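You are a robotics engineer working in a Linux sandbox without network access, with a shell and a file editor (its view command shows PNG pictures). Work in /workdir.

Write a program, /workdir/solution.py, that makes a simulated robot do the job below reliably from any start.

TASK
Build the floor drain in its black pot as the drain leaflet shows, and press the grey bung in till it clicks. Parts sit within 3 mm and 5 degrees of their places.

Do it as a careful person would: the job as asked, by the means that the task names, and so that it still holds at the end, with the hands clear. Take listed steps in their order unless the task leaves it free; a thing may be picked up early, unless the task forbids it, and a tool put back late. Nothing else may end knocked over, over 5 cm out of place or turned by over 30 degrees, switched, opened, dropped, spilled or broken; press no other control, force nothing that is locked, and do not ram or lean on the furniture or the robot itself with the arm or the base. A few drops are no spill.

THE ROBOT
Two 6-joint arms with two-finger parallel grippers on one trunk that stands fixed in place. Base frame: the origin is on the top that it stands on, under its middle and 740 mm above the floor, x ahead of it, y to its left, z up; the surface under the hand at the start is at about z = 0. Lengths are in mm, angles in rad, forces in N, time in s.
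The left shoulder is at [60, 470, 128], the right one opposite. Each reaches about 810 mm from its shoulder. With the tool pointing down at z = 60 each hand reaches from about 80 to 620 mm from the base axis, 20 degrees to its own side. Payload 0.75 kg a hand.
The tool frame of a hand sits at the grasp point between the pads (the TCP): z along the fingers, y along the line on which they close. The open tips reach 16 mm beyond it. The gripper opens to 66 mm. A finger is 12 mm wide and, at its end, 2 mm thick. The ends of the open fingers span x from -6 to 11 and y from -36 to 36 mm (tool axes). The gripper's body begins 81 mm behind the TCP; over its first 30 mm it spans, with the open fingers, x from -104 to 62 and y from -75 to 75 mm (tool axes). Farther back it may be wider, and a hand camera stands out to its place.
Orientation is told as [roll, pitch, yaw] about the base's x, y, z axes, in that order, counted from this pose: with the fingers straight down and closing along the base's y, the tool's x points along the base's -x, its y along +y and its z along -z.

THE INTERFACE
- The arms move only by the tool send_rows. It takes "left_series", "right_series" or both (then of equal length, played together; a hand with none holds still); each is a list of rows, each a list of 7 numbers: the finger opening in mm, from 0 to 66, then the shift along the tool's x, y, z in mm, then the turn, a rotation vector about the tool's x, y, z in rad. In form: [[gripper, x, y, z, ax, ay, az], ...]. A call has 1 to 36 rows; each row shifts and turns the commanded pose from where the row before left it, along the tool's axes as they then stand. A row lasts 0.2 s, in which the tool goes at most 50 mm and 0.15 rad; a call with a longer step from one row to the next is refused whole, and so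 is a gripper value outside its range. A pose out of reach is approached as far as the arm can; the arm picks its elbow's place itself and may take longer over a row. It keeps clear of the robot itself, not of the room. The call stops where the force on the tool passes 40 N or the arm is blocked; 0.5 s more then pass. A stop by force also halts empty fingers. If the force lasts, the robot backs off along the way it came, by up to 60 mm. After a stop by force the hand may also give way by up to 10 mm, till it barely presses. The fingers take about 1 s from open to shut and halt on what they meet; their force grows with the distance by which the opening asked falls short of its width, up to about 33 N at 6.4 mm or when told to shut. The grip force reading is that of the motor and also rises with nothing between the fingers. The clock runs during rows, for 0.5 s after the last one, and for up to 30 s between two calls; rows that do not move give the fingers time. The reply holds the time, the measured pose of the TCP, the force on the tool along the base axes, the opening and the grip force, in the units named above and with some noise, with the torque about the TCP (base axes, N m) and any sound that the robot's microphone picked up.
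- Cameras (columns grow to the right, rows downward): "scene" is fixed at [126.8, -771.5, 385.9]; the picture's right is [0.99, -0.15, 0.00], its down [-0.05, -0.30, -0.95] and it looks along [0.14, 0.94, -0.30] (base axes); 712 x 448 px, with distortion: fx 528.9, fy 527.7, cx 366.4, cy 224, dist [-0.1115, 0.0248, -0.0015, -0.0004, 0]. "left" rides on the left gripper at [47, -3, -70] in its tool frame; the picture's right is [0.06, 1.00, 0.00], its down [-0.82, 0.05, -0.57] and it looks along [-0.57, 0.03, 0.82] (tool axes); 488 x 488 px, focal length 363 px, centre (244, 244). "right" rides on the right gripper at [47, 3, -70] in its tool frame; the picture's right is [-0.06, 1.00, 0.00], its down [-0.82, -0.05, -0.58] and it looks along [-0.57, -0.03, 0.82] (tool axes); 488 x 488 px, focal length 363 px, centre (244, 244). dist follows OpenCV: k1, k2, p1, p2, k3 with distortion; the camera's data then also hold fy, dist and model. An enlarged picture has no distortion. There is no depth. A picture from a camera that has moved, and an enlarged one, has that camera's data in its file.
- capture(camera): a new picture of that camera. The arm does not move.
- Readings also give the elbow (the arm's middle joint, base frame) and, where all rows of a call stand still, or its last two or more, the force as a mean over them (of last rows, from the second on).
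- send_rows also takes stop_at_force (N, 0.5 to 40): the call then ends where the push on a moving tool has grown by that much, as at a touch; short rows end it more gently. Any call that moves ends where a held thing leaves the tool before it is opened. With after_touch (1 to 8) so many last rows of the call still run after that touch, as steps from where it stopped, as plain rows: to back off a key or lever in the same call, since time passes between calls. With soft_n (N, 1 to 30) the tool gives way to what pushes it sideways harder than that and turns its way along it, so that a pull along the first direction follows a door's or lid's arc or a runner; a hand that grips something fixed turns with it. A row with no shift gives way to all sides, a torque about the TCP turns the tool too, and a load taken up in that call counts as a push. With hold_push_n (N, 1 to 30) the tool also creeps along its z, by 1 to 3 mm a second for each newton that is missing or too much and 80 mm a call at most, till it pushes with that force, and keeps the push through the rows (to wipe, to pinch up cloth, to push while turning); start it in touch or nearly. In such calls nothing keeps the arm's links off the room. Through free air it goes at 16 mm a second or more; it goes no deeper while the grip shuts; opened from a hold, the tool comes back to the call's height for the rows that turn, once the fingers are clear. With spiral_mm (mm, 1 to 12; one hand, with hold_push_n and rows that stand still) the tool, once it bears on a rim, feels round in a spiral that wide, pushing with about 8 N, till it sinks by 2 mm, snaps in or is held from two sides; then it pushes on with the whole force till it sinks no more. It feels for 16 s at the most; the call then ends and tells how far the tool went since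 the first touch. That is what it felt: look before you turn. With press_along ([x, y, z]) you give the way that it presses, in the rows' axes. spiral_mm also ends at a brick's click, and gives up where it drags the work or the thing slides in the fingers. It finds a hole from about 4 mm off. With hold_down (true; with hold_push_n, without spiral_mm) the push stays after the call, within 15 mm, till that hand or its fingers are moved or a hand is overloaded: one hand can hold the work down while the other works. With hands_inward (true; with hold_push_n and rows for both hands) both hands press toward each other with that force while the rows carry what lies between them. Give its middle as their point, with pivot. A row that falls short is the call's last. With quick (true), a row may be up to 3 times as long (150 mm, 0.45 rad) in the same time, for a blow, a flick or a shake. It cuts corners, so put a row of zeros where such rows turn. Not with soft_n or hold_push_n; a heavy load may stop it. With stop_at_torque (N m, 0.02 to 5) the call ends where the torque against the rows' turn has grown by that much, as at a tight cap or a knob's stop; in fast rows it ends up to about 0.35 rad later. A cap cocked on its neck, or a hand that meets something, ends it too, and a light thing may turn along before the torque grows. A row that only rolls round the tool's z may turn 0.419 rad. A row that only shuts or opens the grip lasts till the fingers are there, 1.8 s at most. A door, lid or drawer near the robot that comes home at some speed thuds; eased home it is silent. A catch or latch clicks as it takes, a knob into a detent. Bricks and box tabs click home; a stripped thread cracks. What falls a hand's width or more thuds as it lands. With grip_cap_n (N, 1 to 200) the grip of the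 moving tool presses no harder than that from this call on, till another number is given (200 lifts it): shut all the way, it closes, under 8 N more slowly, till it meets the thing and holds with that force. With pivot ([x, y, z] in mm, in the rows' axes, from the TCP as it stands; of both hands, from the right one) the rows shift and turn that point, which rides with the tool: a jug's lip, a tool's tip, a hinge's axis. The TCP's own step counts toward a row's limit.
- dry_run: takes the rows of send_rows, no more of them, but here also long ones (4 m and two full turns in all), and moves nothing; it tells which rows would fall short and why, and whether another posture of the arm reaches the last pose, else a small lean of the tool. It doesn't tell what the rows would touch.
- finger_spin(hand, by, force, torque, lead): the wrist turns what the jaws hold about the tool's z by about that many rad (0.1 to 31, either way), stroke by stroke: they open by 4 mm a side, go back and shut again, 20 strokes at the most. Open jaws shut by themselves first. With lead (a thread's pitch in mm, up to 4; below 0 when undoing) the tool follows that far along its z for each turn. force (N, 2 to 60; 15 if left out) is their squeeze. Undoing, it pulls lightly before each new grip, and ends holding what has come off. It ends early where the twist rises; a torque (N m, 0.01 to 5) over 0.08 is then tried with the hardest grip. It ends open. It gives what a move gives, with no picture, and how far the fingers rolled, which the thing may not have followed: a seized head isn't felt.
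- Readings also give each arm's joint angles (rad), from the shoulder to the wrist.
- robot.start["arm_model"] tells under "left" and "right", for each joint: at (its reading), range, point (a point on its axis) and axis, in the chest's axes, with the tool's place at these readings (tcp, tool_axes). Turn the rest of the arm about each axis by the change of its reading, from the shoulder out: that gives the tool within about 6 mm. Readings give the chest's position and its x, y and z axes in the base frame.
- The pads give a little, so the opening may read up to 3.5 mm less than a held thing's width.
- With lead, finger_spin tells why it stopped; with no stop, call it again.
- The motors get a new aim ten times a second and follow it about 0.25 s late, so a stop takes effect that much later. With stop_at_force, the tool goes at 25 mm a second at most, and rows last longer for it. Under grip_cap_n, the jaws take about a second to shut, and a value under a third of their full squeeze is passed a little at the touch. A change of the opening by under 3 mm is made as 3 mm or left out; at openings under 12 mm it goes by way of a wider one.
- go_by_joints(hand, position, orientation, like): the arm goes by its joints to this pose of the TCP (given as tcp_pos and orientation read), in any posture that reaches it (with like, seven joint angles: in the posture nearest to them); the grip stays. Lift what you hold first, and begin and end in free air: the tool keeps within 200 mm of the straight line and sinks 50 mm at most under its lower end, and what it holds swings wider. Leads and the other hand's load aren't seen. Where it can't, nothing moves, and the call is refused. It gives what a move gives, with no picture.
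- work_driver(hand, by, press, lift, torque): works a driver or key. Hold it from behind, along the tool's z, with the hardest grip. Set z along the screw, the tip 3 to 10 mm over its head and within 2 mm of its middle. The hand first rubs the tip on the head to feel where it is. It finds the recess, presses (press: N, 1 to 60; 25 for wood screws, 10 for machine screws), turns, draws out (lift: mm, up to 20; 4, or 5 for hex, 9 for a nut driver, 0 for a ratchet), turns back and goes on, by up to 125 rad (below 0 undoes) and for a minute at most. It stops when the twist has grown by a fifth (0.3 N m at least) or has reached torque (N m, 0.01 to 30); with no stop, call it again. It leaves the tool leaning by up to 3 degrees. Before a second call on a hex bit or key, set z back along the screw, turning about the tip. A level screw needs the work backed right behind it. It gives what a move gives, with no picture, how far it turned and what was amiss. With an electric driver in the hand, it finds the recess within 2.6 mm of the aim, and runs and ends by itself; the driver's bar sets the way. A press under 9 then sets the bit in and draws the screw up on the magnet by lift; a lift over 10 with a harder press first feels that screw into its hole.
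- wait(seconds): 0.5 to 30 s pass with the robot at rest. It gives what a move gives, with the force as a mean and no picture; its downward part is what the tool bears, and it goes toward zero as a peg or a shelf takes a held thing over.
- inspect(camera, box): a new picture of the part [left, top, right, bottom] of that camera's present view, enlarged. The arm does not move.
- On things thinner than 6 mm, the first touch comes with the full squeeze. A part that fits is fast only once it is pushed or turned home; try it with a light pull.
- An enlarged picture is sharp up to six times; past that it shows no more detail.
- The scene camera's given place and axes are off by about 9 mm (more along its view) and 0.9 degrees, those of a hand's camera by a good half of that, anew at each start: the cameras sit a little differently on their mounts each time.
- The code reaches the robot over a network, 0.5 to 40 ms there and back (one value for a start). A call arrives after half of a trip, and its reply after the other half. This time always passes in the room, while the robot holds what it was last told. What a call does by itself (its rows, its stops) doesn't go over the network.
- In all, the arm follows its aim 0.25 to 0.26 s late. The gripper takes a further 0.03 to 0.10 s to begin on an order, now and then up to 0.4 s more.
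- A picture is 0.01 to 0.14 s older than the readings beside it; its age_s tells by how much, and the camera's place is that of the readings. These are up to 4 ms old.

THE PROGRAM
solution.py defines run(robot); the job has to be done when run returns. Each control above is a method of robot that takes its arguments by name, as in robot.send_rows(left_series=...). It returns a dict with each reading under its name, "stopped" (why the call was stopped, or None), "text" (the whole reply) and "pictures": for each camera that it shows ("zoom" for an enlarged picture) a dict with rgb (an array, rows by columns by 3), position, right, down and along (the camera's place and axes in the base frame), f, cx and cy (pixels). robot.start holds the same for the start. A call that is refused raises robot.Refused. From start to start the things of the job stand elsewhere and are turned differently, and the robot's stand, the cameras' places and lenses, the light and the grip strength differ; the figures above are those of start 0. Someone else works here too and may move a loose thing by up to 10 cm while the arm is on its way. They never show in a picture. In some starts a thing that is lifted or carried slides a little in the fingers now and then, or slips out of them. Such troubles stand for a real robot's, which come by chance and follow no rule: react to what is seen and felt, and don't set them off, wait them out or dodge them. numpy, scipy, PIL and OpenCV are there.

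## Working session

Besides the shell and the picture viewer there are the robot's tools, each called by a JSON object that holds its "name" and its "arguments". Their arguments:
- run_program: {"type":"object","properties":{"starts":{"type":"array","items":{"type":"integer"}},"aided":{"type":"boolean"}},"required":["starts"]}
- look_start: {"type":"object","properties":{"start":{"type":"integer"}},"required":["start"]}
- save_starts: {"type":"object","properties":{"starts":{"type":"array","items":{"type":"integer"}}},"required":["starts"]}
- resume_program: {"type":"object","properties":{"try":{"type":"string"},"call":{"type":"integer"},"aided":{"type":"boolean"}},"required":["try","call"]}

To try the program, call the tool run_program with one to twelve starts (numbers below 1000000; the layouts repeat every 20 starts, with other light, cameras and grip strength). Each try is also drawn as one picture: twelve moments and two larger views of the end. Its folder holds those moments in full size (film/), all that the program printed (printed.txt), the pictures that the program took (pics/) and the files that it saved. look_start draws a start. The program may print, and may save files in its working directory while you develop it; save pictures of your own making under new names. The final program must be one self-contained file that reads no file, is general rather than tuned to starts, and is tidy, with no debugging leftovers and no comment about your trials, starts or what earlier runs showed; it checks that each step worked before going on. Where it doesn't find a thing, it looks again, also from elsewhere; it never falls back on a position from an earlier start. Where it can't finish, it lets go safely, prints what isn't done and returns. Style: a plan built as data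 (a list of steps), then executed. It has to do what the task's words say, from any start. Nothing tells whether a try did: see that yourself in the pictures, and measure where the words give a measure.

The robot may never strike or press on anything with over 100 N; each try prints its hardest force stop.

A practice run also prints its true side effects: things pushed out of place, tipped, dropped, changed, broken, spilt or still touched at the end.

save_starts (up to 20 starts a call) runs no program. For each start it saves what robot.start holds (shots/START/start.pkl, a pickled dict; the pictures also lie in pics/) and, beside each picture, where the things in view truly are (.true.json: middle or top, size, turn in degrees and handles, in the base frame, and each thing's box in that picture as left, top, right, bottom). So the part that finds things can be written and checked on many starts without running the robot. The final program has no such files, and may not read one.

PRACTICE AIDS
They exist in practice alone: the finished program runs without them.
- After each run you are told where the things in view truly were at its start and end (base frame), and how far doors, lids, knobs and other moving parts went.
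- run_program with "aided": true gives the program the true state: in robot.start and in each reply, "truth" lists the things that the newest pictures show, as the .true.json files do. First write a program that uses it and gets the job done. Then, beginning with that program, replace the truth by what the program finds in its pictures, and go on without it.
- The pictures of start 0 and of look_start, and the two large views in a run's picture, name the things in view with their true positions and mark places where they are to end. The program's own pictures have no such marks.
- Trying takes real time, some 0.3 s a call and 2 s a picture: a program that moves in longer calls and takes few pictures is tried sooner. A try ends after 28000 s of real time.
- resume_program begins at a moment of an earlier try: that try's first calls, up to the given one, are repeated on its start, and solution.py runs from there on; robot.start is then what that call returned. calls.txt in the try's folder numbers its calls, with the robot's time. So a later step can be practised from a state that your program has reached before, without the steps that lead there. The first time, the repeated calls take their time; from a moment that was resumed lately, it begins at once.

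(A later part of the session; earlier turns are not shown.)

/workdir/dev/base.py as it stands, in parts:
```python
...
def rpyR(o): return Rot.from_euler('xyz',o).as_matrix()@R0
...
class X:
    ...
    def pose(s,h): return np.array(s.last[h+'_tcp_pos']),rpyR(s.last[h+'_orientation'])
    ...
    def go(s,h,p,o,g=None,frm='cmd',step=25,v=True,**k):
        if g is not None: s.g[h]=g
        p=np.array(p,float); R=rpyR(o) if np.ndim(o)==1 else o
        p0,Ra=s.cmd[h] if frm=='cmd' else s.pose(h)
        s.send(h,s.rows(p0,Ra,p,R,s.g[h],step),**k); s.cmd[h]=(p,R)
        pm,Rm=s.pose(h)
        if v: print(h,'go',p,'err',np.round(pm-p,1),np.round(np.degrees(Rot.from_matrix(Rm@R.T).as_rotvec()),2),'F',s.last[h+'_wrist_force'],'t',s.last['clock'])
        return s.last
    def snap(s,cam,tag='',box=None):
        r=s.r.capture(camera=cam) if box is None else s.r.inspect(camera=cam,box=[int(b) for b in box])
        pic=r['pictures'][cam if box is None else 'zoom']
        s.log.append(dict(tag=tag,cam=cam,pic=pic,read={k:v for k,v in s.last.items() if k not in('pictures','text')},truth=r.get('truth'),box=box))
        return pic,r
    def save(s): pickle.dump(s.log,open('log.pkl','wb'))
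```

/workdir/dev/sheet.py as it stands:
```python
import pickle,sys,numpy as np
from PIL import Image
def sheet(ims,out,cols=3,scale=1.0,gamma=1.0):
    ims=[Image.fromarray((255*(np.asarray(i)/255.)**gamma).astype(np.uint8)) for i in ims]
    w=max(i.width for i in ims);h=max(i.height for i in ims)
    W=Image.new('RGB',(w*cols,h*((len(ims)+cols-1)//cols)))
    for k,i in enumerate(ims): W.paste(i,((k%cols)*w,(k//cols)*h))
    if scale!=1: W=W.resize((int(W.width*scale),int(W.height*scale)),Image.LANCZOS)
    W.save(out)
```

View /workdir/v/a.png

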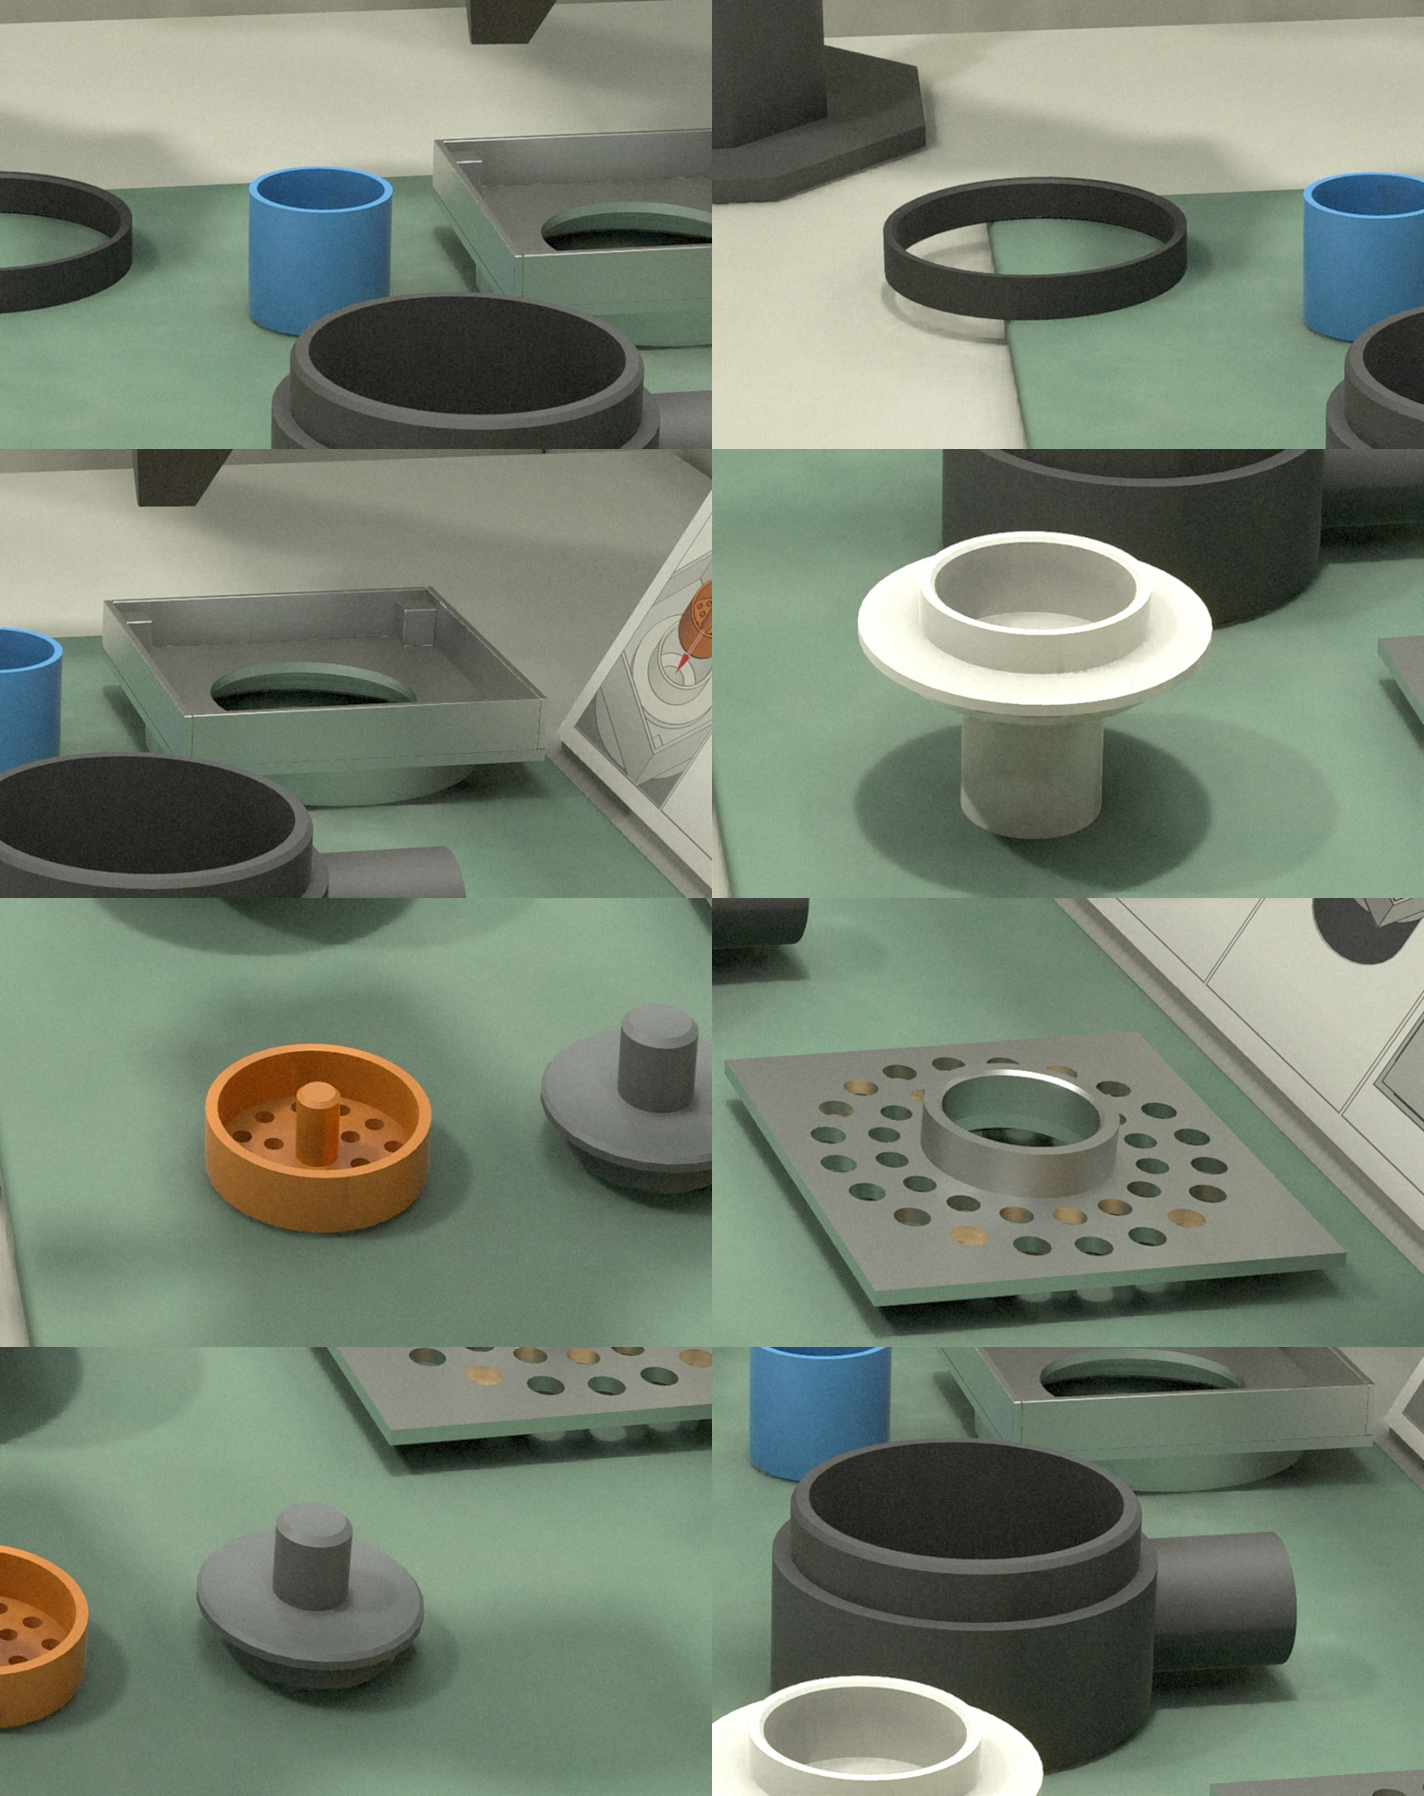

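View /workdir/v/b.png

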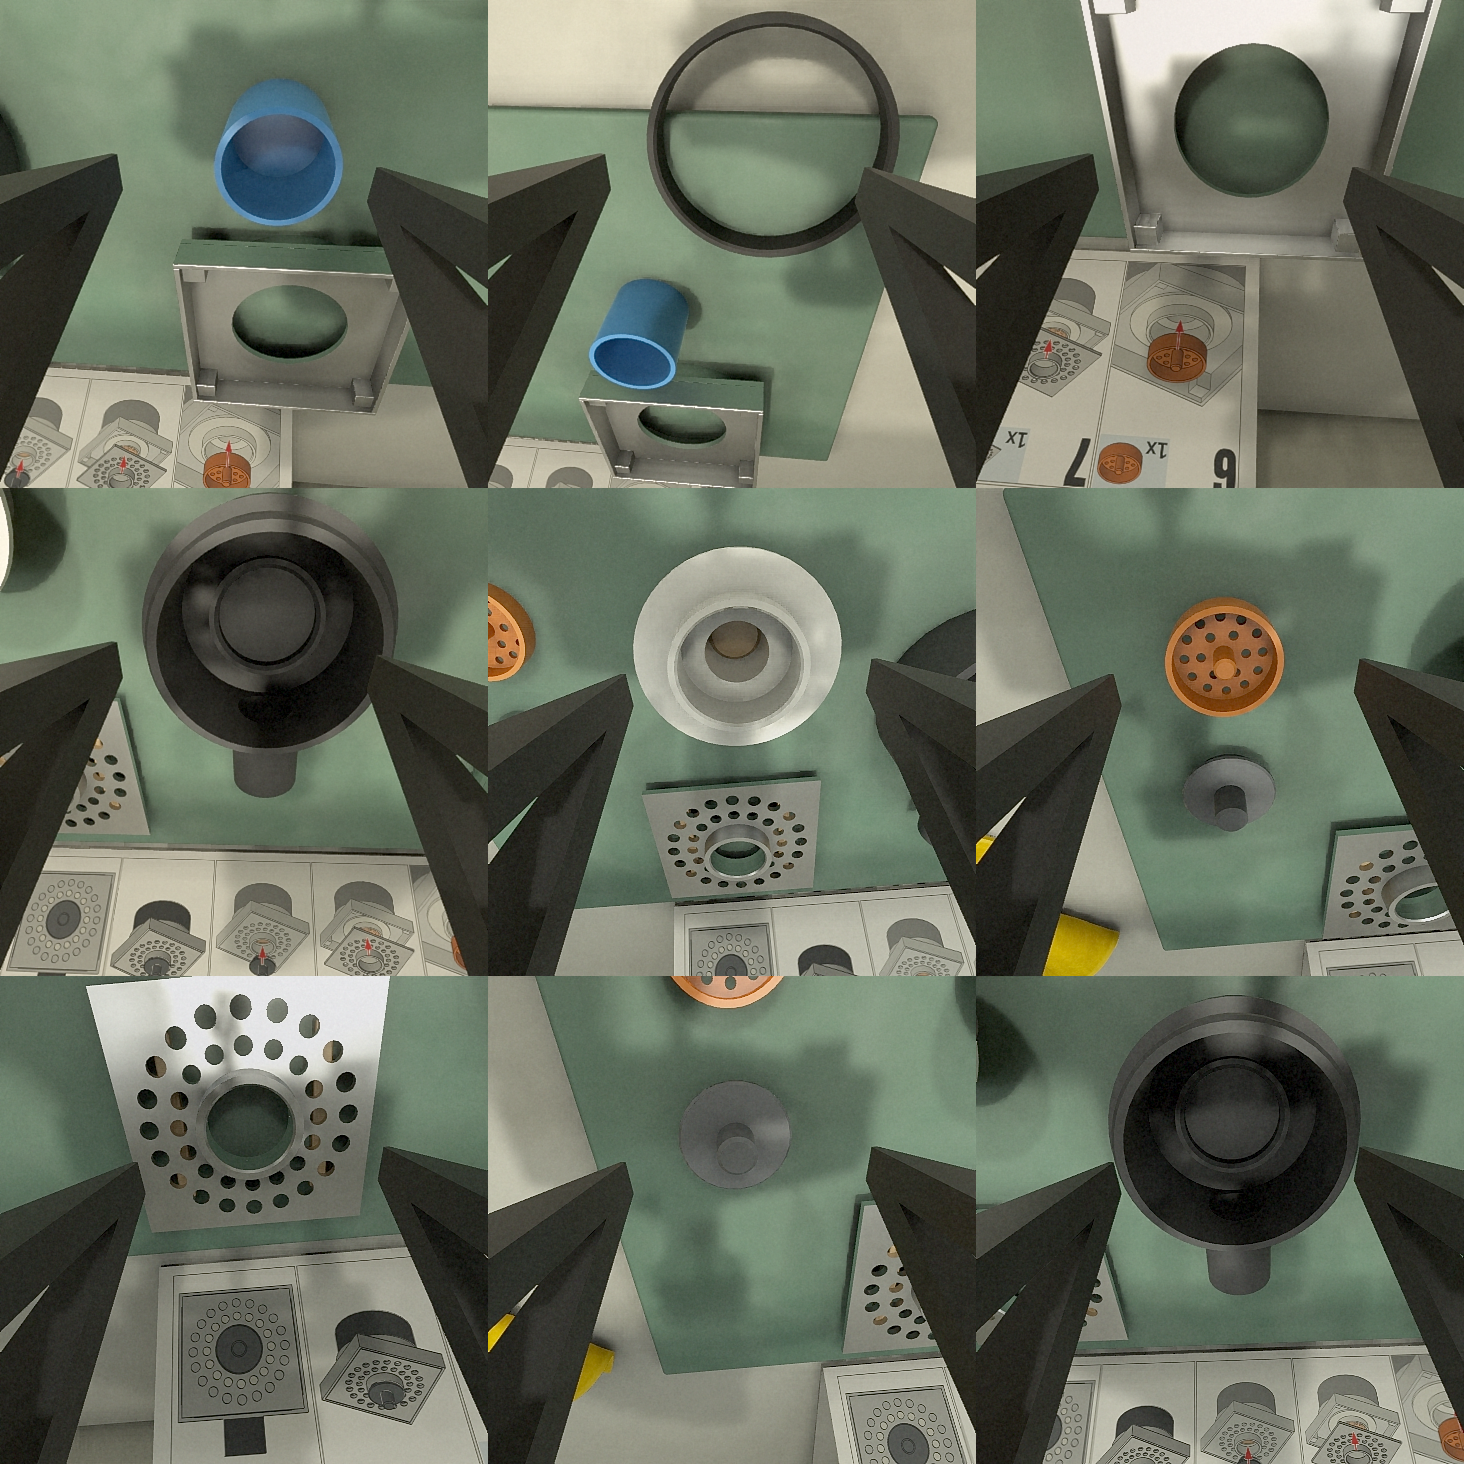

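```bash
cd /workdir; cat > dev/geo1.py <<'E'
import sys;sys.path.insert(0,'dev')
import pickle,numpy as np,cv2
from scipy.optimize import least_squares
from scipy.spatial.transform import Rotation as Rot
from scipy.ndimage import map_coordinates,gaussian_filter
L=pickle.load(open('runs/004_start0/log.pkl','rb'))
for l in L[:8]:
    p=l['pic']; print(l['tag'],p['f'],p['cx'],p['cy'],p['rgb'].shape)
import glob
for s in range(20):
    st=pickle.load(open(f'shots/{s}/start.pkl','rb'))
    print(s,[ (st['pictures'][h]['f'],st['pictures'][h]['cx'],'dist' in st['pictures'][h]) for h in('left','right')],end=' ')
    from base import *
    for h in ('left','right'):
        R=rpyR(st[h+'_orientation']);p=st['pictures'][h]
        print(np.round(R.T@(p['position']-st[h+'_tcp_pos']),1),np.round(R.T@p['along'],3),end=' ')
    print()
E
python3 dev/geo1.py
```

```text
trap cup 3107.3 269.5 112.0 (449, 712, 3)
rubber collar 3103.7 612.2 117.7 (449, 712, 3)
square frame 3092.8 -60.1 123.5 (449, 712, 3)
dip tube 3060.6 229.1 -331.4 (449, 712, 3)
hair basket 2981.5 162.2 -706.2 (449, 712, 3)
steel grate 2991.5 -413.9 -347.3 (449, 712, 3)
hose bung 2948.3 -178.0 -646.9 (449, 712, 3)
drain pot 3082.0 58.0 -87.8 (449, 712, 3)
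0 [(362.8, 244.0, False), (362.8, 244.0, False)] [ 47.7  -2.  -69.8] [-0.572  0.034  0.819] [ 47.2   2.5 -70.2] [-0.573 -0.033  0.819] 
1 [(362.8, 244.0, False), (362.8, 244.0, False)] [ 46.9  -2.6 -69.8] [-0.573  0.034  0.819] [ 47.3   3.  -70.8] [-0.573 -0.034  0.819] 
2 [(362.8, 244.0, False), (362.8, 244.0, False)] [ 47.1  -3.1 -69.6] [-0.574  0.034  0.818] [ 47.4   2.9 -70.4] [-0.573 -0.035  0.819] 
3 [(362.8, 244.0, False), (362.8, 244.0, False)] [ 47.1  -2.7 -69.8] [-0.574  0.034  0.818] [ 47.    2.5 -70.6] [-0.574 -0.034  0.818] 
4 [(362.8, 244.0, False), (362.8, 244.0, False)] [ 47.5  -2.2 -69.6] [-0.575  0.033  0.818] [ 47.1   2.3 -70.7] [-0.574 -0.034  0.818] 
5 [(362.8, 244.0, False), (362.8, 244.0, False)] [ 47.   -2.8 -69.8] [-0.573  0.035  0.819] [ 47.6   2.7 -70.4] [-0.574 -0.034  0.818] 
6 [(362.8, 244.0, False), (362.8, 244.0, False)] [ 47.7  -3.  -69.5] [-0.574  0.033  0.818] [ 46.8   2.5 -70.7] [-0.574 -0.034  0.818] 
7 [(362.8, 244.0, False), (362.8, 244.0, False)] [ 46.9  -2.4 -69.6] [-0.576  0.035  0.817] [ 47.5   2.7 -70.8] [-0.575 -0.035  0.818] 
8 [(362.8, 244.0, False), (362.8, 244.0, False)] [ 46.7  -3.4 -70. ] [-0.573  0.035  0.819] [ 47.6   3.2 -70.6] [-0.574 -0.034  0.818] 
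9 [(362.8, 244.0, False), (362.8, 244.0, False)] [ 47.6  -2.9 -69.7] [-0.574  0.033  0.819] [ 47.3   3.3 -70.2] [-0.573 -0.036  0.819] 
10 [(362.8, 244.0, False), (362.8, 244.0, False)] [ 47.2  -2.3 -69.7] [-0.575  0.036  0.818] [ 47.7   2.2 -70.5] [-0.575 -0.033  0.817] 
11 [(362.8, 244.0, False), (362.8, 244.0, False)] [ 47.1  -2.5 -69.7] [-0.574  0.037  0.818] [ 47.5   2.7 -70.2] [-0.574 -0.034  0.818] 
12 [(362.8, 244.0, False), (362.8, 244.0, False)] [ 47.8  -2.5 -69.7] [-0.576  0.034  0.817] [ 46.8   2.4 -70.5] [-0.576 -0.034  0.817] 
13 [(362.8, 244.0, False), (362.8, 244.0, False)] [ 46.9  -3.  -69.7] [-0.575  0.034  0.817] [ 47.9   2.8 -70.6] [-0.574 -0.034  0.818] 
14 [(362.8, 244.0, False), (362.8, 244.0, False)] [ 46.8  -2.5 -69.7] [-0.574  0.034  0.818] [ 45.    2.4 -66.7] [-0.574 -0.035  0.818] 
15 [(362.8, 244.0, False), (362.8, 244.0, False)] [ 47.   -2.9 -69.7] [-0.574  0.036  0.818] [ 47.6   2.8 -70.4] [-0.573 -0.033  0.819] 
16 [(362.8, 244.0, False), (362.8, 244.0, False)] [ 46.9  -2.6 -69.9] [-0.574  0.036  0.818] [ 47.4   2.4 -70.9] [-0.575 -0.035  0.817] 
17 [(362.8, 244.0, False), (362.8, 244.0, False)] [ 47.5  -2.9 -69.8] [-0.575  0.033  0.817] [ 46.5   3.  -70.5] [-0.574 -0.035  0.818] 
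18 [(362.8, 244.0, False), (362.8, 244.0, False)] [ 46.9  -2.6 -70. ] [-0.573  0.032  0.819] [ 47.6   2.7 -70.7] [-0.573 -0.036  0.819] 
19 [(362.8, 244.0, False), (362.8, 244.0, False)] [ 47.3  -2.7 -69.6] [-0.575  0.035  0.818] [ 47.    2.4 -70.6] [-0.574 -0.035  0.818] 
```

```bash
cd /workdir; cat > dev/geofit.py <<'E'
import sys;sys.path.insert(0,'dev')
import pickle,numpy as np,cv2
from scipy.optimize import least_squares
from scipy.spatial.transform import Rotation as Rot
def camR(p): 
    M=np.array([p['right'],p['down'],p['along']]);u,_,v=np.linalg.svd(M);return u@v
def feat(rgb,s=0.7):
    g=(rgb.astype(np.float32)/255)**0.7*255
    return cv2.GaussianBlur(g,(0,0),s)
def ring(r,z,n=120,c=(0,0)):
    a=(np.arange(n)+.5)*2*np.pi/n
    return np.c_[c[0]+r*np.cos(a),c[1]+r*np.sin(a),np.full(n,z)],np.c_[-np.sin(a),np.cos(a),0*a]
def line(a,b,n=20):
    a=np.array(a,float);b=np.array(b,float);t=(np.arange(n)+.5)/n
    return a+t[:,None]*(b-a),np.tile((b-a)/np.linalg.norm(b-a),(n,1))
def cat(cs): return np.vstack([c[0] for c in cs]),np.vstack([c[1] for c in cs])
def square(h,z,n=20):
    c=[(h,h),(-h,h),(-h,-h),(h,-h)]
    return cat([line((*c[i],z),(*c[(i+1)%4],z),n) for i in range(4)])
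def blocked(P,eye,solids,eps=0.35):
    D=eye-P; out=np.zeros(len(P),bool)
    dz=np.where(abs(D[:,2])<1e-9,1e-9,D[:,2])
    for s in solids:
        ri,ro,z0,z1=s[:4]; kind=s[4] if len(s)>4 else 'rr'; c=s[5] if len(s)>5 else (0,0)
        Q=P[:,:2]-c
        a=(z0+eps-P[:,2])/dz;b=(z1-eps-P[:,2])/dz
        lo=np.maximum(np.minimum(a,b),0);hi=np.minimum(np.maximum(a,b),1)
        if kind[1]=='r':
            A=(D[:,:2]**2).sum(1)+1e-12;B=(Q*D[:,:2]).sum(1);C=(Q**2).sum(1)-(ro-eps)**2
            disc=B*B-A*C; sq=np.sqrt(np.maximum(disc,0))
            lo=np.maximum(lo,(-B-sq)/A);hi=np.where(disc>0,np.minimum(hi,(-B+sq)/A),-1)
        else:
            for k in (0,1):
                d=np.where(abs(D[:,k])<1e-9,1e-9,D[:,k]);a=(-(ro-eps)-Q[:,k])/d;b=((ro-eps)-Q[:,k])/d
                lo=np.maximum(lo,np.minimum(a,b));hi=np.minimum(hi,np.maximum(a,b))
        o=2 if kind[0]=='r' else np.inf
        far=np.maximum(np.linalg.norm(Q+lo[:,None]*D[:,:2],o,axis=1),np.linalg.norm(Q+hi[:,None]*D[:,:2],o,axis=1))
        out|=(hi>lo)&((far>ri+eps)|(ri<=0))
    return out
def proj(p,R,t,P):
    X=P@R.T+t
    return X[:,:2]/X[:,2:]*p['f']+[p['cx']-.5,p['cy']-.5]
def match(F,uv,n,w):
    s=np.arange(-w-1,w+1.01,0.5);tg=np.c_[-n[:,1],n[:,0]]
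    acc=0
    for k in(-2,-1,0,1,2):
        Q=(uv[:,None]+s[None,:,None]*n[:,None]+k*tg[:,None]).astype(np.float32)
        acc=acc+cv2.remap(F,Q[...,0],Q[...,1],cv2.INTER_LINEAR,borderMode=cv2.BORDER_REPLICATE)/5
    g=np.linalg.norm(acc[:,2:]-acc[:,:-2],axis=2);s=s[1:-1]
    pk=(g[:,1:-1]>=g[:,2:])&(g[:,1:-1]>g[:,:-2])
    sc=pk*np.minimum(g[:,1:-1],25)*np.exp(-.5*(s[1:-1]/(0.7*w))**2)
    j=sc.argmax(1)+1;i=np.arange(len(j))
    a,b,c=g[i,j-1],g[i,j],g[i,j+1]
    d=s[j]+0.5*np.clip(0.5*(a-c)/np.minimum(a-2*b+c,-1e-6),-1,1)
    return d,b*(sc.max(1)>0)
def fit(views,model,g0,free,wins=(10,6,4,3,2,2),upright=None,thr=4,mask=None):
    g=dict(g0)
    for w in wins:
        M=[]
        for v in views:
            cs,sol=model(g);P,Tn=cat(cs);p=v['pic']
            uv=proj(p,v['R'],v['t'],P);tg=proj(p,v['R'],v['t'],P+0.01*Tn)-uv;tg/=np.linalg.norm(tg,axis=1)[:,None]
            n=np.c_[tg[:,1],-tg[:,0]]
            H,W=p['rgb'].shape[:2]
            ok=~blocked(P,-v['R'].T@v['t'],sol)&(uv[:,0]>3)&(uv[:,1]>3)&(uv[:,0]<W-4)&(uv[:,1]<H-4)
            if 'F' not in v: v['F']=feat(p['rgb'])
            d,st=match(v['F'],uv,n,w)
            v['vis']=ok.copy();ok&=st>thr;v['ok']=ok;v['d']=d
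            M.append((ok,uv+d[:,None]*n,n,np.minimum(st/12,1)))
        def res(x):
            gg=dict(g);gg.update({k:g[k]+x[i] for i,k in enumerate(free)})
            P,_=cat(model(gg)[0]);out=[]
            for j,(v,(ok,q,n,wt)) in enumerate(zip(views,M)):
                y=x[len(free)+6*j:len(free)+6*j+6]
                R=v['R']@Rot.from_rotvec(y[3:]*0.02).as_matrix()
                out.append((((proj(v['pic'],R,v['t']+y[:3],P)-q)*n).sum(1)*wt)[ok])
                out.append(y[3:]*v.get('rw',np.array([.3,.3,.3])))
            out.append(x[:len(free)]*0.5)
            return np.concatenate(out)
        x=least_squares(res,np.zeros(len(free)+6*len(views)),loss='cauchy',f_scale=max(.4,w/6),max_nfev=15).x
        g.update({k:g[k]+x[i] for i,k in enumerate(free)})
        for j,v in enumerate(views):
            y=x[len(free)+6*j:len(free)+6*j+6];v['R']=v['R']@Rot.from_rotvec(y[3:]*0.02).as_matrix();v['t']=v['t']+y[:3]
    return g
def draw(v,model,g,scale=2,gamma=.7,crop=True):
    cs,sol=model(g);P,_=cat(cs);p=v['pic']
    uv=proj(p,v['R'],v['t'],P);vis=~blocked(P,-v['R'].T@v['t'],sol)
    im=cv2.resize((255*(p['rgb']/255.)**gamma).astype(np.uint8),None,fx=scale,fy=scale,interpolation=cv2.INTER_CUBIC)
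    for q in uv[vis]: cv2.circle(im,tuple(int(a) for a in ((q+.5)*scale-.5)*16),12,(255,0,0),-1,cv2.LINE_AA,4)
    if crop:
        a=np.maximum((uv.min(0)-8)*scale,0).astype(int);b=((uv.max(0)+8)*scale).astype(int);im=im[a[1]:b[1],a[0]:b[0]]
    return im
def view(l,pos,yaw=0,px=None):
    p=l['pic'];C=camR(p);v=dict(pic=p,R=C@Rot.from_euler('z',yaw,degrees=True).as_matrix(),t=C@(np.array(pos,float)-p['position']))
    return v
def coarse(v,model,g,rng=60,step=2,scales=(1,)):
    cs,sol=model(g);P,Tn=cat(cs);p=v['pic'];vis=~blocked(P,-v['R'].T@v['t'],sol);P=P[vis];Tn=Tn[vis]
    F=feat(p['rgb'],1.5);gx=cv2.Sobel(F,-1,1,0)/8;gy=cv2.Sobel(F,-1,0,1)/8
    A=(gx*gx).sum(2);B=(gx*gy).sum(2);Cc=(gy*gy).sum(2);N=A+Cc+9
    c2=(A-Cc)/N;s2=2*B/N;best=(-1,)
    for sc in scales:
        t=v['t']*sc
        uv=proj(p,v['R'],t,P);tg=proj(p,v['R'],t,P+.01*Tn)-uv;an=2*np.arctan2(-tg[:,0],tg[:,1])
        S=np.zeros((2*rng+1,2*rng+1));pad=rng+400
        c2p=np.pad(c2,pad);s2p=np.pad(s2,pad)
        for (x,y),a in zip(np.round(uv).astype(int)+pad,an):
            S+=c2p[y-rng:y+rng+1,x-rng:x+rng+1]*np.cos(a)+s2p[y-rng:y+rng+1,x-rng:x+rng+1]*np.sin(a)
        j=np.unravel_index(S.argmax(),S.shape)
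        if S.max()>best[0]: best=(S.max(),t,np.array(j[::-1])-rng)
    _,t,d=best
    c=t/t[2]; c2_=c+[*(d/p['f']),0]
    Q=Rot.align_vectors([c2_/np.linalg.norm(c2_)],[c/np.linalg.norm(c)])[0].as_matrix()
    v['t']=Q@t;v['R']=Q@v['R']
E
cat > dev/geo2.py <<'E'
from geofit import *
from sheet import sheet
L=pickle.load(open('runs/004_start0/log.pkl','rb'))
def pot(g):
    return [ring(54,0),ring(54,g['zs']),ring(g['rn'],g['zs']),ring(g['rn'],g['zc']),ring(g['rt'],60),ring(g['ri'],60),ring(g['ri'],g['zf']),ring(g['q1'],g['zq']),ring(g['q0'],g['zq'])],[(g['ri'],54,0,g['zs']),(g['ri'],g['rn'],0,g['zc']),(g['ri'],g['rt'],0,60),(0,54,0,g['zf'])]
def cup(g): return [ring(24,0),ring(24,45),ring(g['ri'],45),ring(g['ri'],g['zf'])],[(g['ri'],24,0,45),(0,24,0,g['zf'])]
def collar(g): return [ring(g['ro'],0),ring(g['ro'],16),ring(g['ri'],16),ring(g['ri'],0)],[(g['ri'],g['ro'],0,16)]
def tube(g): return [ring(g['rb'],0),ring(42,g['z0']),ring(42,g['z1']),ring(g['ro'],g['z1']),ring(g['ro'],59),ring(g['ri'],59),ring(g['ri'],g['zf']),ring(g['rh'],g['zf'])],[(g['rh'],g['rb'],0,g['zf']),(g['ri'],42,g['z0'],g['z1']),(g['ri'],g['ro'],g['zf'],59),(g['rh'],g['ro'],g['zf']-3,g['zf'])]
def basket(g): return [ring(g['ro'],0),ring(g['ro'],g['h']),ring(g['ri'],g['h']),ring(g['ri'],g['zf']),ring(g['rp'],17,40),ring(g['rp'],g['zf'],40)],[(g['ri'],g['ro'],0,g['h']),(0,g['ro'],0,g['zf']),(0,g['rp'],0,17)]
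def bung(g): return [ring(g['rb'],0),ring(24,g['z0']),ring(24,g['z1']),ring(g['rk'],g['z2'],60),ring(g['rk'],g['zc'],60),ring(g['rt'],30,60)],[(0,g['rb'],0,g['z0']),(0,24,g['z0'],g['z1']),(0,g['rk'],0,g['zc'])]
def grate(g): return [square(58.5,0),square(58.5,g['t']),ring(g['ro'],g['t']),ring(g['ro'],16),ring(g['ri'],g['zc']),ring(g['ri'],0)],[(g['ri'],58.5,0,g['t'],'rs'),(g['ri'],g['ro'],0,16)]
def frame(g): return [square(62,g['z0']),square(62,36),square(g['w'],36),square(g['w'],g['zf']),ring(g['rh'],g['zf']),ring(g['rh'],g['z0']),ring(g['rs'],0)],[(g['w'],62,g['z0'],36,'ss'),(g['rh'],62,g['z0'],g['zf'],'rs'),(g['rs']-3,g['rs'],0,g['z0'])]
J=[(pot,dict(zs=46,rn=50,zc=58.5,rt=48.5,ri=45,zf=4,q1=28.5,q0=25.5,zq=8),[310,0,10],[7,11,16]),
(cup,dict(ri=21.5,zf=3),[303,187,10],[0,8]),
(collar,dict(ro=53.5,ri=50.5),[194,256,10],[1,9]),
(tube,dict(rb=17,z0=45,z1=48,ro=27.5,ri=24.5,zf=42,rh=14.5),[255,-135,10],[3,12]),
(basket,dict(ro=23.5,ri=21,h=14,zf=2,rp=4.5),[245,-260,10],[4,13]),
(bung,dict(rb=17,z0=11,z1=13,z2=15,rk=8,zc=28.5,rt=6.5),[317,-263,10],[6,15]),
(grate,dict(t=4,ro=22,ri=18.5,zc=15),[415,-145,18],[5,14]),
(frame,dict(z0=14,w=60,zf=18,rh=33,rs=44),[420,200,10],[2,10,8])]
ims=[]
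for m,g,pos,idx in J:
    V=[view(L[i],pos) for i in idx]
    for v in V: coarse(v,m,g,rng=70,scales=np.arange(.92,1.09,.01))
    fit(V,m,g,[],wins=(6,4))
    free=[k for k in g if not(m in(collar,basket) and k=='ro')]
    g=fit(V,m,g,free,wins=(6,5,4,3,3,2,2))
    print(m.__name__,{k:round(float(a),2) for k,a in g.items()})
    for v in V:
        p=v['pic'];C=camR(p);Rb=C.T@v['R'];print('    ',np.round(C.T@v['t']+p['position']-pos,1),np.round(Rot.from_matrix(Rb).as_rotvec(degrees=True),1),round(float(np.median(abs(v['d'][v['ok']]))),2))
    for v in V[:2]:
        im=draw(v,m,g,3);s=480/max(im.shape[:2]);ims.append(cv2.resize(im,None,fx=s,fy=s,interpolation=cv2.INTER_AREA))
sheet(ims,'v/a.png',cols=4)
E
python3 dev/geo2.py
```

```text
pot {'zs': 43.96, 'rn': 48.98, 'zc': 57.91, 'rt': 47.53, 'ri': 43.87, 'zf': 5.23, 'q1': 28.53, 'q0': 25.73, 'zq': 7.84}
     [ -8.6  10.  -10.1] [-0.2  0.6 16.6] 0.11
     [ 2.2 16.8 -3. ] [ 3.6 -0.4  1.2] 0.15
     [ 7.7  2.9 -5.7] [-1.1 -1.9 -3.5] 0.16
cup {'ri': 21.33, 'zf': 3.41}
     [-10.4  12.  -11.5] [-0.2  0.5  0.5] 0.11
     [ 0.1 14.7 -3.1] [ 3.5 -0.   1.9] 0.08
collar {'ro': 53.5, 'ri': 50.8}
     [-11.3  15.6 -12.8] [0.1 0.6 0.5] 0.47
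     [ 3.  16.5 -5.6] [6.9 0.4 2.8] 0.59
tube {'rb': 17.06, 'z0': 46.25, 'z1': 49.03, 'ro': 27.48, 'ri': 23.92, 'zf': 38.94, 'rh': 13.9}
     [-7.2  8.8 -8.5] [-0.1  0.6 10.5] 0.12
     [ 9.1  2.7 -4.7] [-1.  -2.1 -0.4] 0.14
basket {'ro': 23.5, 'ri': 20.94, 'h': 14.02, 'zf': 3.03, 'rp': 4.51}
     [-5.5 10.5 -9.3] [-0.2  0.6  0.4] 0.1
     [ 7.3  2.3 -6. ] [-1.3 -1.7  2.7] 0.11
bung {'rb': 21.12, 'z0': 9.83, 'z1': 11.85, 'z2': 12.96, 'rk': 8.06, 'zc': 28.48, 'rt': 6.5}
     [ -5.   11.7 -10.1] [ 0.2  0.4 60.3] 0.18
     [ 6.5  1.5 -6.1] [ -1.8  -0.5 -13.1] 0.27
grate {'t': 3.11, 'ro': 22.3, 'ri': 18.1, 'zc': 14.61}
     [-12.6   1.   -3.6] [-0.8  0.2  0.1] 0.4
     [2.4 2.1 5.4] [-1.5 -2.4 -3.7] 0.17
frame {'z0': 14.82, 'w': 62.0, 'zf': 14.82, 'rh': 34.34, 'rs': 40.61}
     [-11.6  10.  -11.5] [-0.5  0.6  0.5] 0.23
     [-6.  13.3  7. ] [3.6 1.1 2. ] 0.09
     [ 2.3 23.9 -6.1] [ 3.4 -0.5  3.3] 0.69
```

View /workdir/v/a.png

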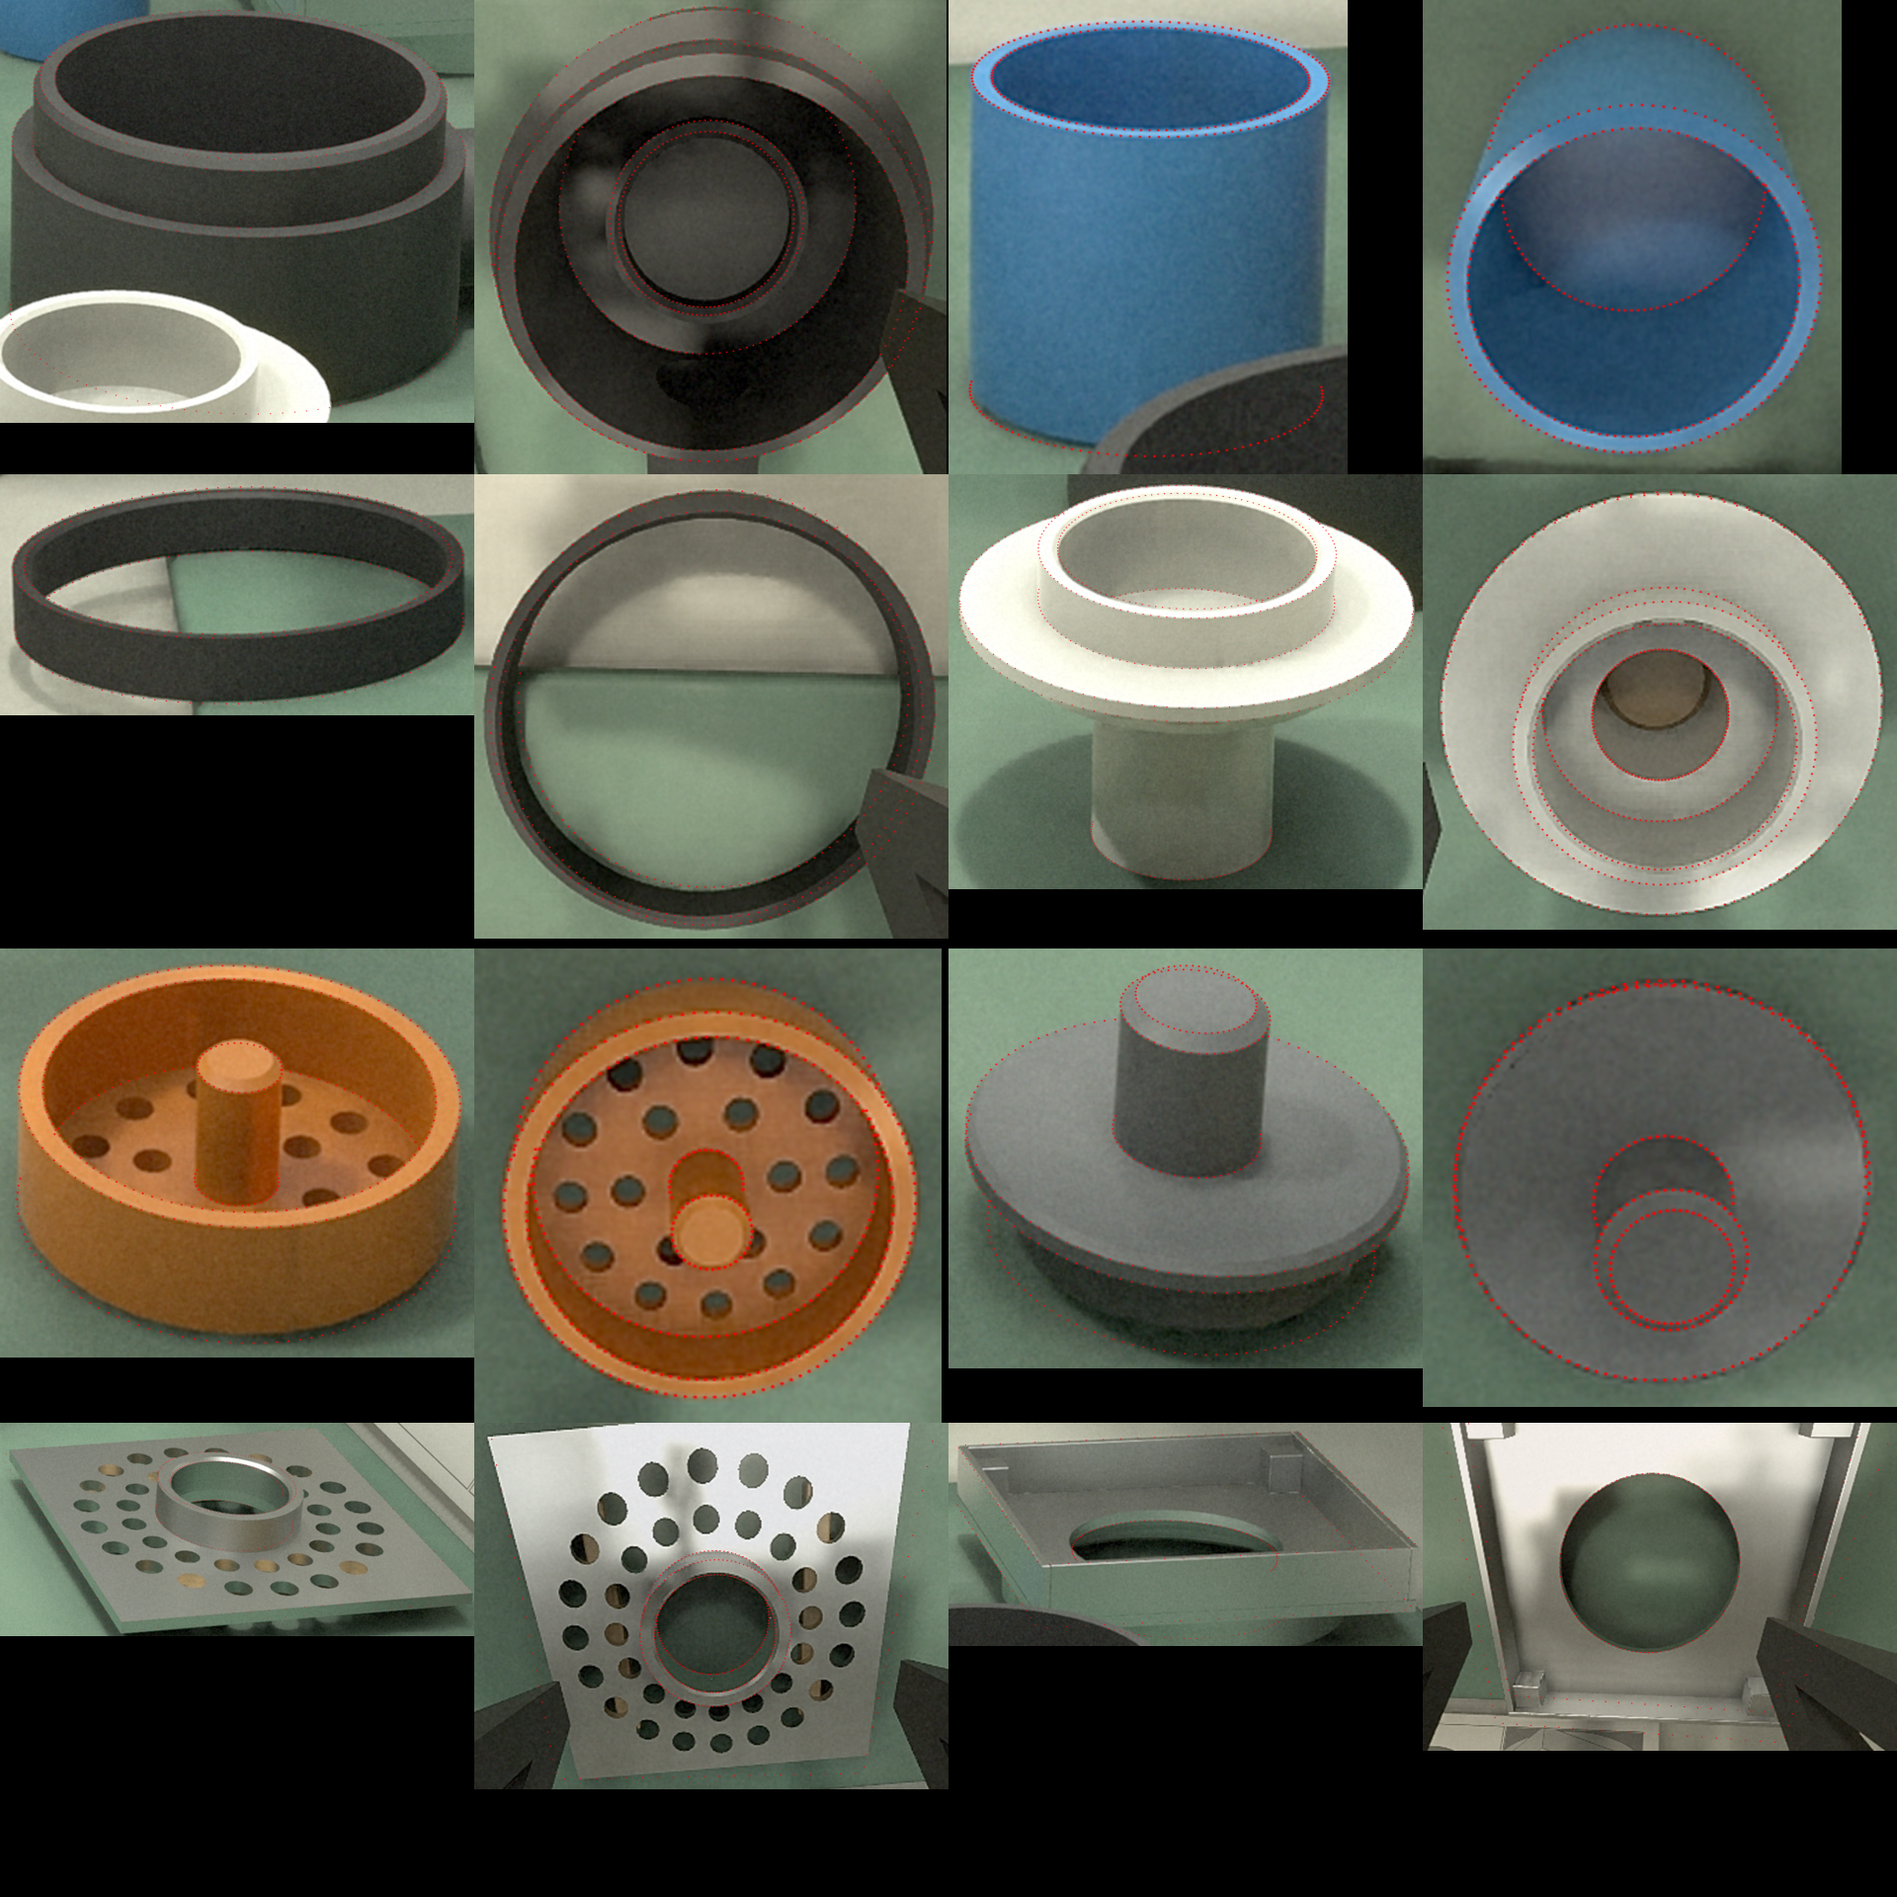

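```bash
cd /workdir; cat >> dev/base.py <<'E'
def fk(model,q):
    R=np.eye(3);t=np.zeros(3);ax=[];pt=[]
    for i in (0,1,3,4,5,6):
        a=np.array(model['axis'][i]);a=a/np.linalg.norm(a);p=np.array(model['point'][i])
        ax.append(R@a);pt.append(R@p+t)
        Q=Rot.from_rotvec(a*(q[i]-model['at'][i])).as_matrix()
        t=t+R@(p-Q@p);R=R@Q
    tcp=R@np.array(model['tcp'])+t
    J=np.array([np.r_[np.cross(a,tcp-p),a] for a,p in zip(ax,pt)]).T
    return tcp+[0,0,128],R@np.array(model['tool_axes']).T,J
E
cat dev/base.py > solution.py; cat >> solution.py <<'E'
def run(robot):
    x=X(robot)
    T={t['name']:t for t in robot.start['truth']}
    x.go('left',[250,250,260],[0,0,0]); x.go('right',[250,-250,260],[0,0,0])
    p=robot.start['pictures']['scene']
    for n in ['rubber collar','square frame','dip tube','steel grate','hose bung','drain pot']:
        d=np.array(T[n]['centre'])-p['position']
        c=np.array([d@p['right'],d@p['down']])/(d@p['along'])
        c=c*(1-0.11*c@c)*p['f']+[p['cx'],p['cy']]
        c=np.clip(c,[62,39],[650,409])
        x.snap('scene',n,[c[0]-60,c[1]-38,c[0]+60,c[1]+38])
    def look(h,n,c,r):
        pic,_=x.snap(h,n)
        d=c-pic['position'];u=np.array([d@pic['right'],d@pic['down']])/(d@pic['along'])*pic['f']+244
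        w=min(240,r*pic['f']/(d@pic['along'])+25);u=np.clip(u,w,488-w)
        x.snap(h,n+' zoom',[u[0]-w,u[1]-w,u[0]+w,u[1]+w])
    for h,names in (('left',['rubber collar','square frame']),('right',['steel grate','hose bung','dip tube'])):
        for n in names:
            c=np.array(T[n]['centre']);r=T[n]['size'][0]*.65
            x.go(h,[c[0],c[1],170],[0,0,0])
            x.go(h,[c[0]-30,c[1],130],[0,0,0]);look(h,n,c,r)
            x.go(h,[c[0]-20,c[1],c[2]+65],[0,-.5,0]);look(h,n,c,r)
            x.go(h,[c[0],c[1],170],[0,0,0])
        x.go(h,[250,250 if h=='left' else -250,260],[0,0,0])
    x.save()
    M=robot.start['arm_model'];D=[]
    for h in('left','right'):
        x.go(h,[250,50,200],[0,0,0]);x.go(h,[250,50,160],[0,0,0])
        p0,Ra=x.cmd[h];J=fk(M[h],x.last[h+'_joint angles'])[2]
        seq=list(np.arange(0,.041,.004))+list(np.arange(.036,-.041,-.004))+list(np.arange(-.036,0.001,.004))+[.03,-.03,.015,-.015,.04,0,-.04,0,.06,-.06,0]
        for a in seq:
            d=J@(a*np.array([1,-1,1,1,1,1]))
            x.go(h,p0+d[:3],Rot.from_rotvec(d[3:]).as_matrix()@Ra,v=False)
            pm,Rm=x.pose(h);pc,Rc=x.cmd[h];Jn=fk(M[h],x.last[h+'_joint angles'])[2]
            e=np.linalg.solve(Jn,np.r_[pc-pm,Rot.from_matrix(Rc@Rm.T).as_rotvec()])
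            F=np.r_[np.array(x.last[h+'_wrist_force'])/1000,x.last[h+'_torque']]
            D.append((h,a,e,x.last[h+'_joint angles'],Jn.T@F))
        x.go(h,[250,250 if h=='left' else -250,260],[0,0,0])
    pickle.dump(D,open('fric.pkl','wb'))
E
```

```text
(no output)
```

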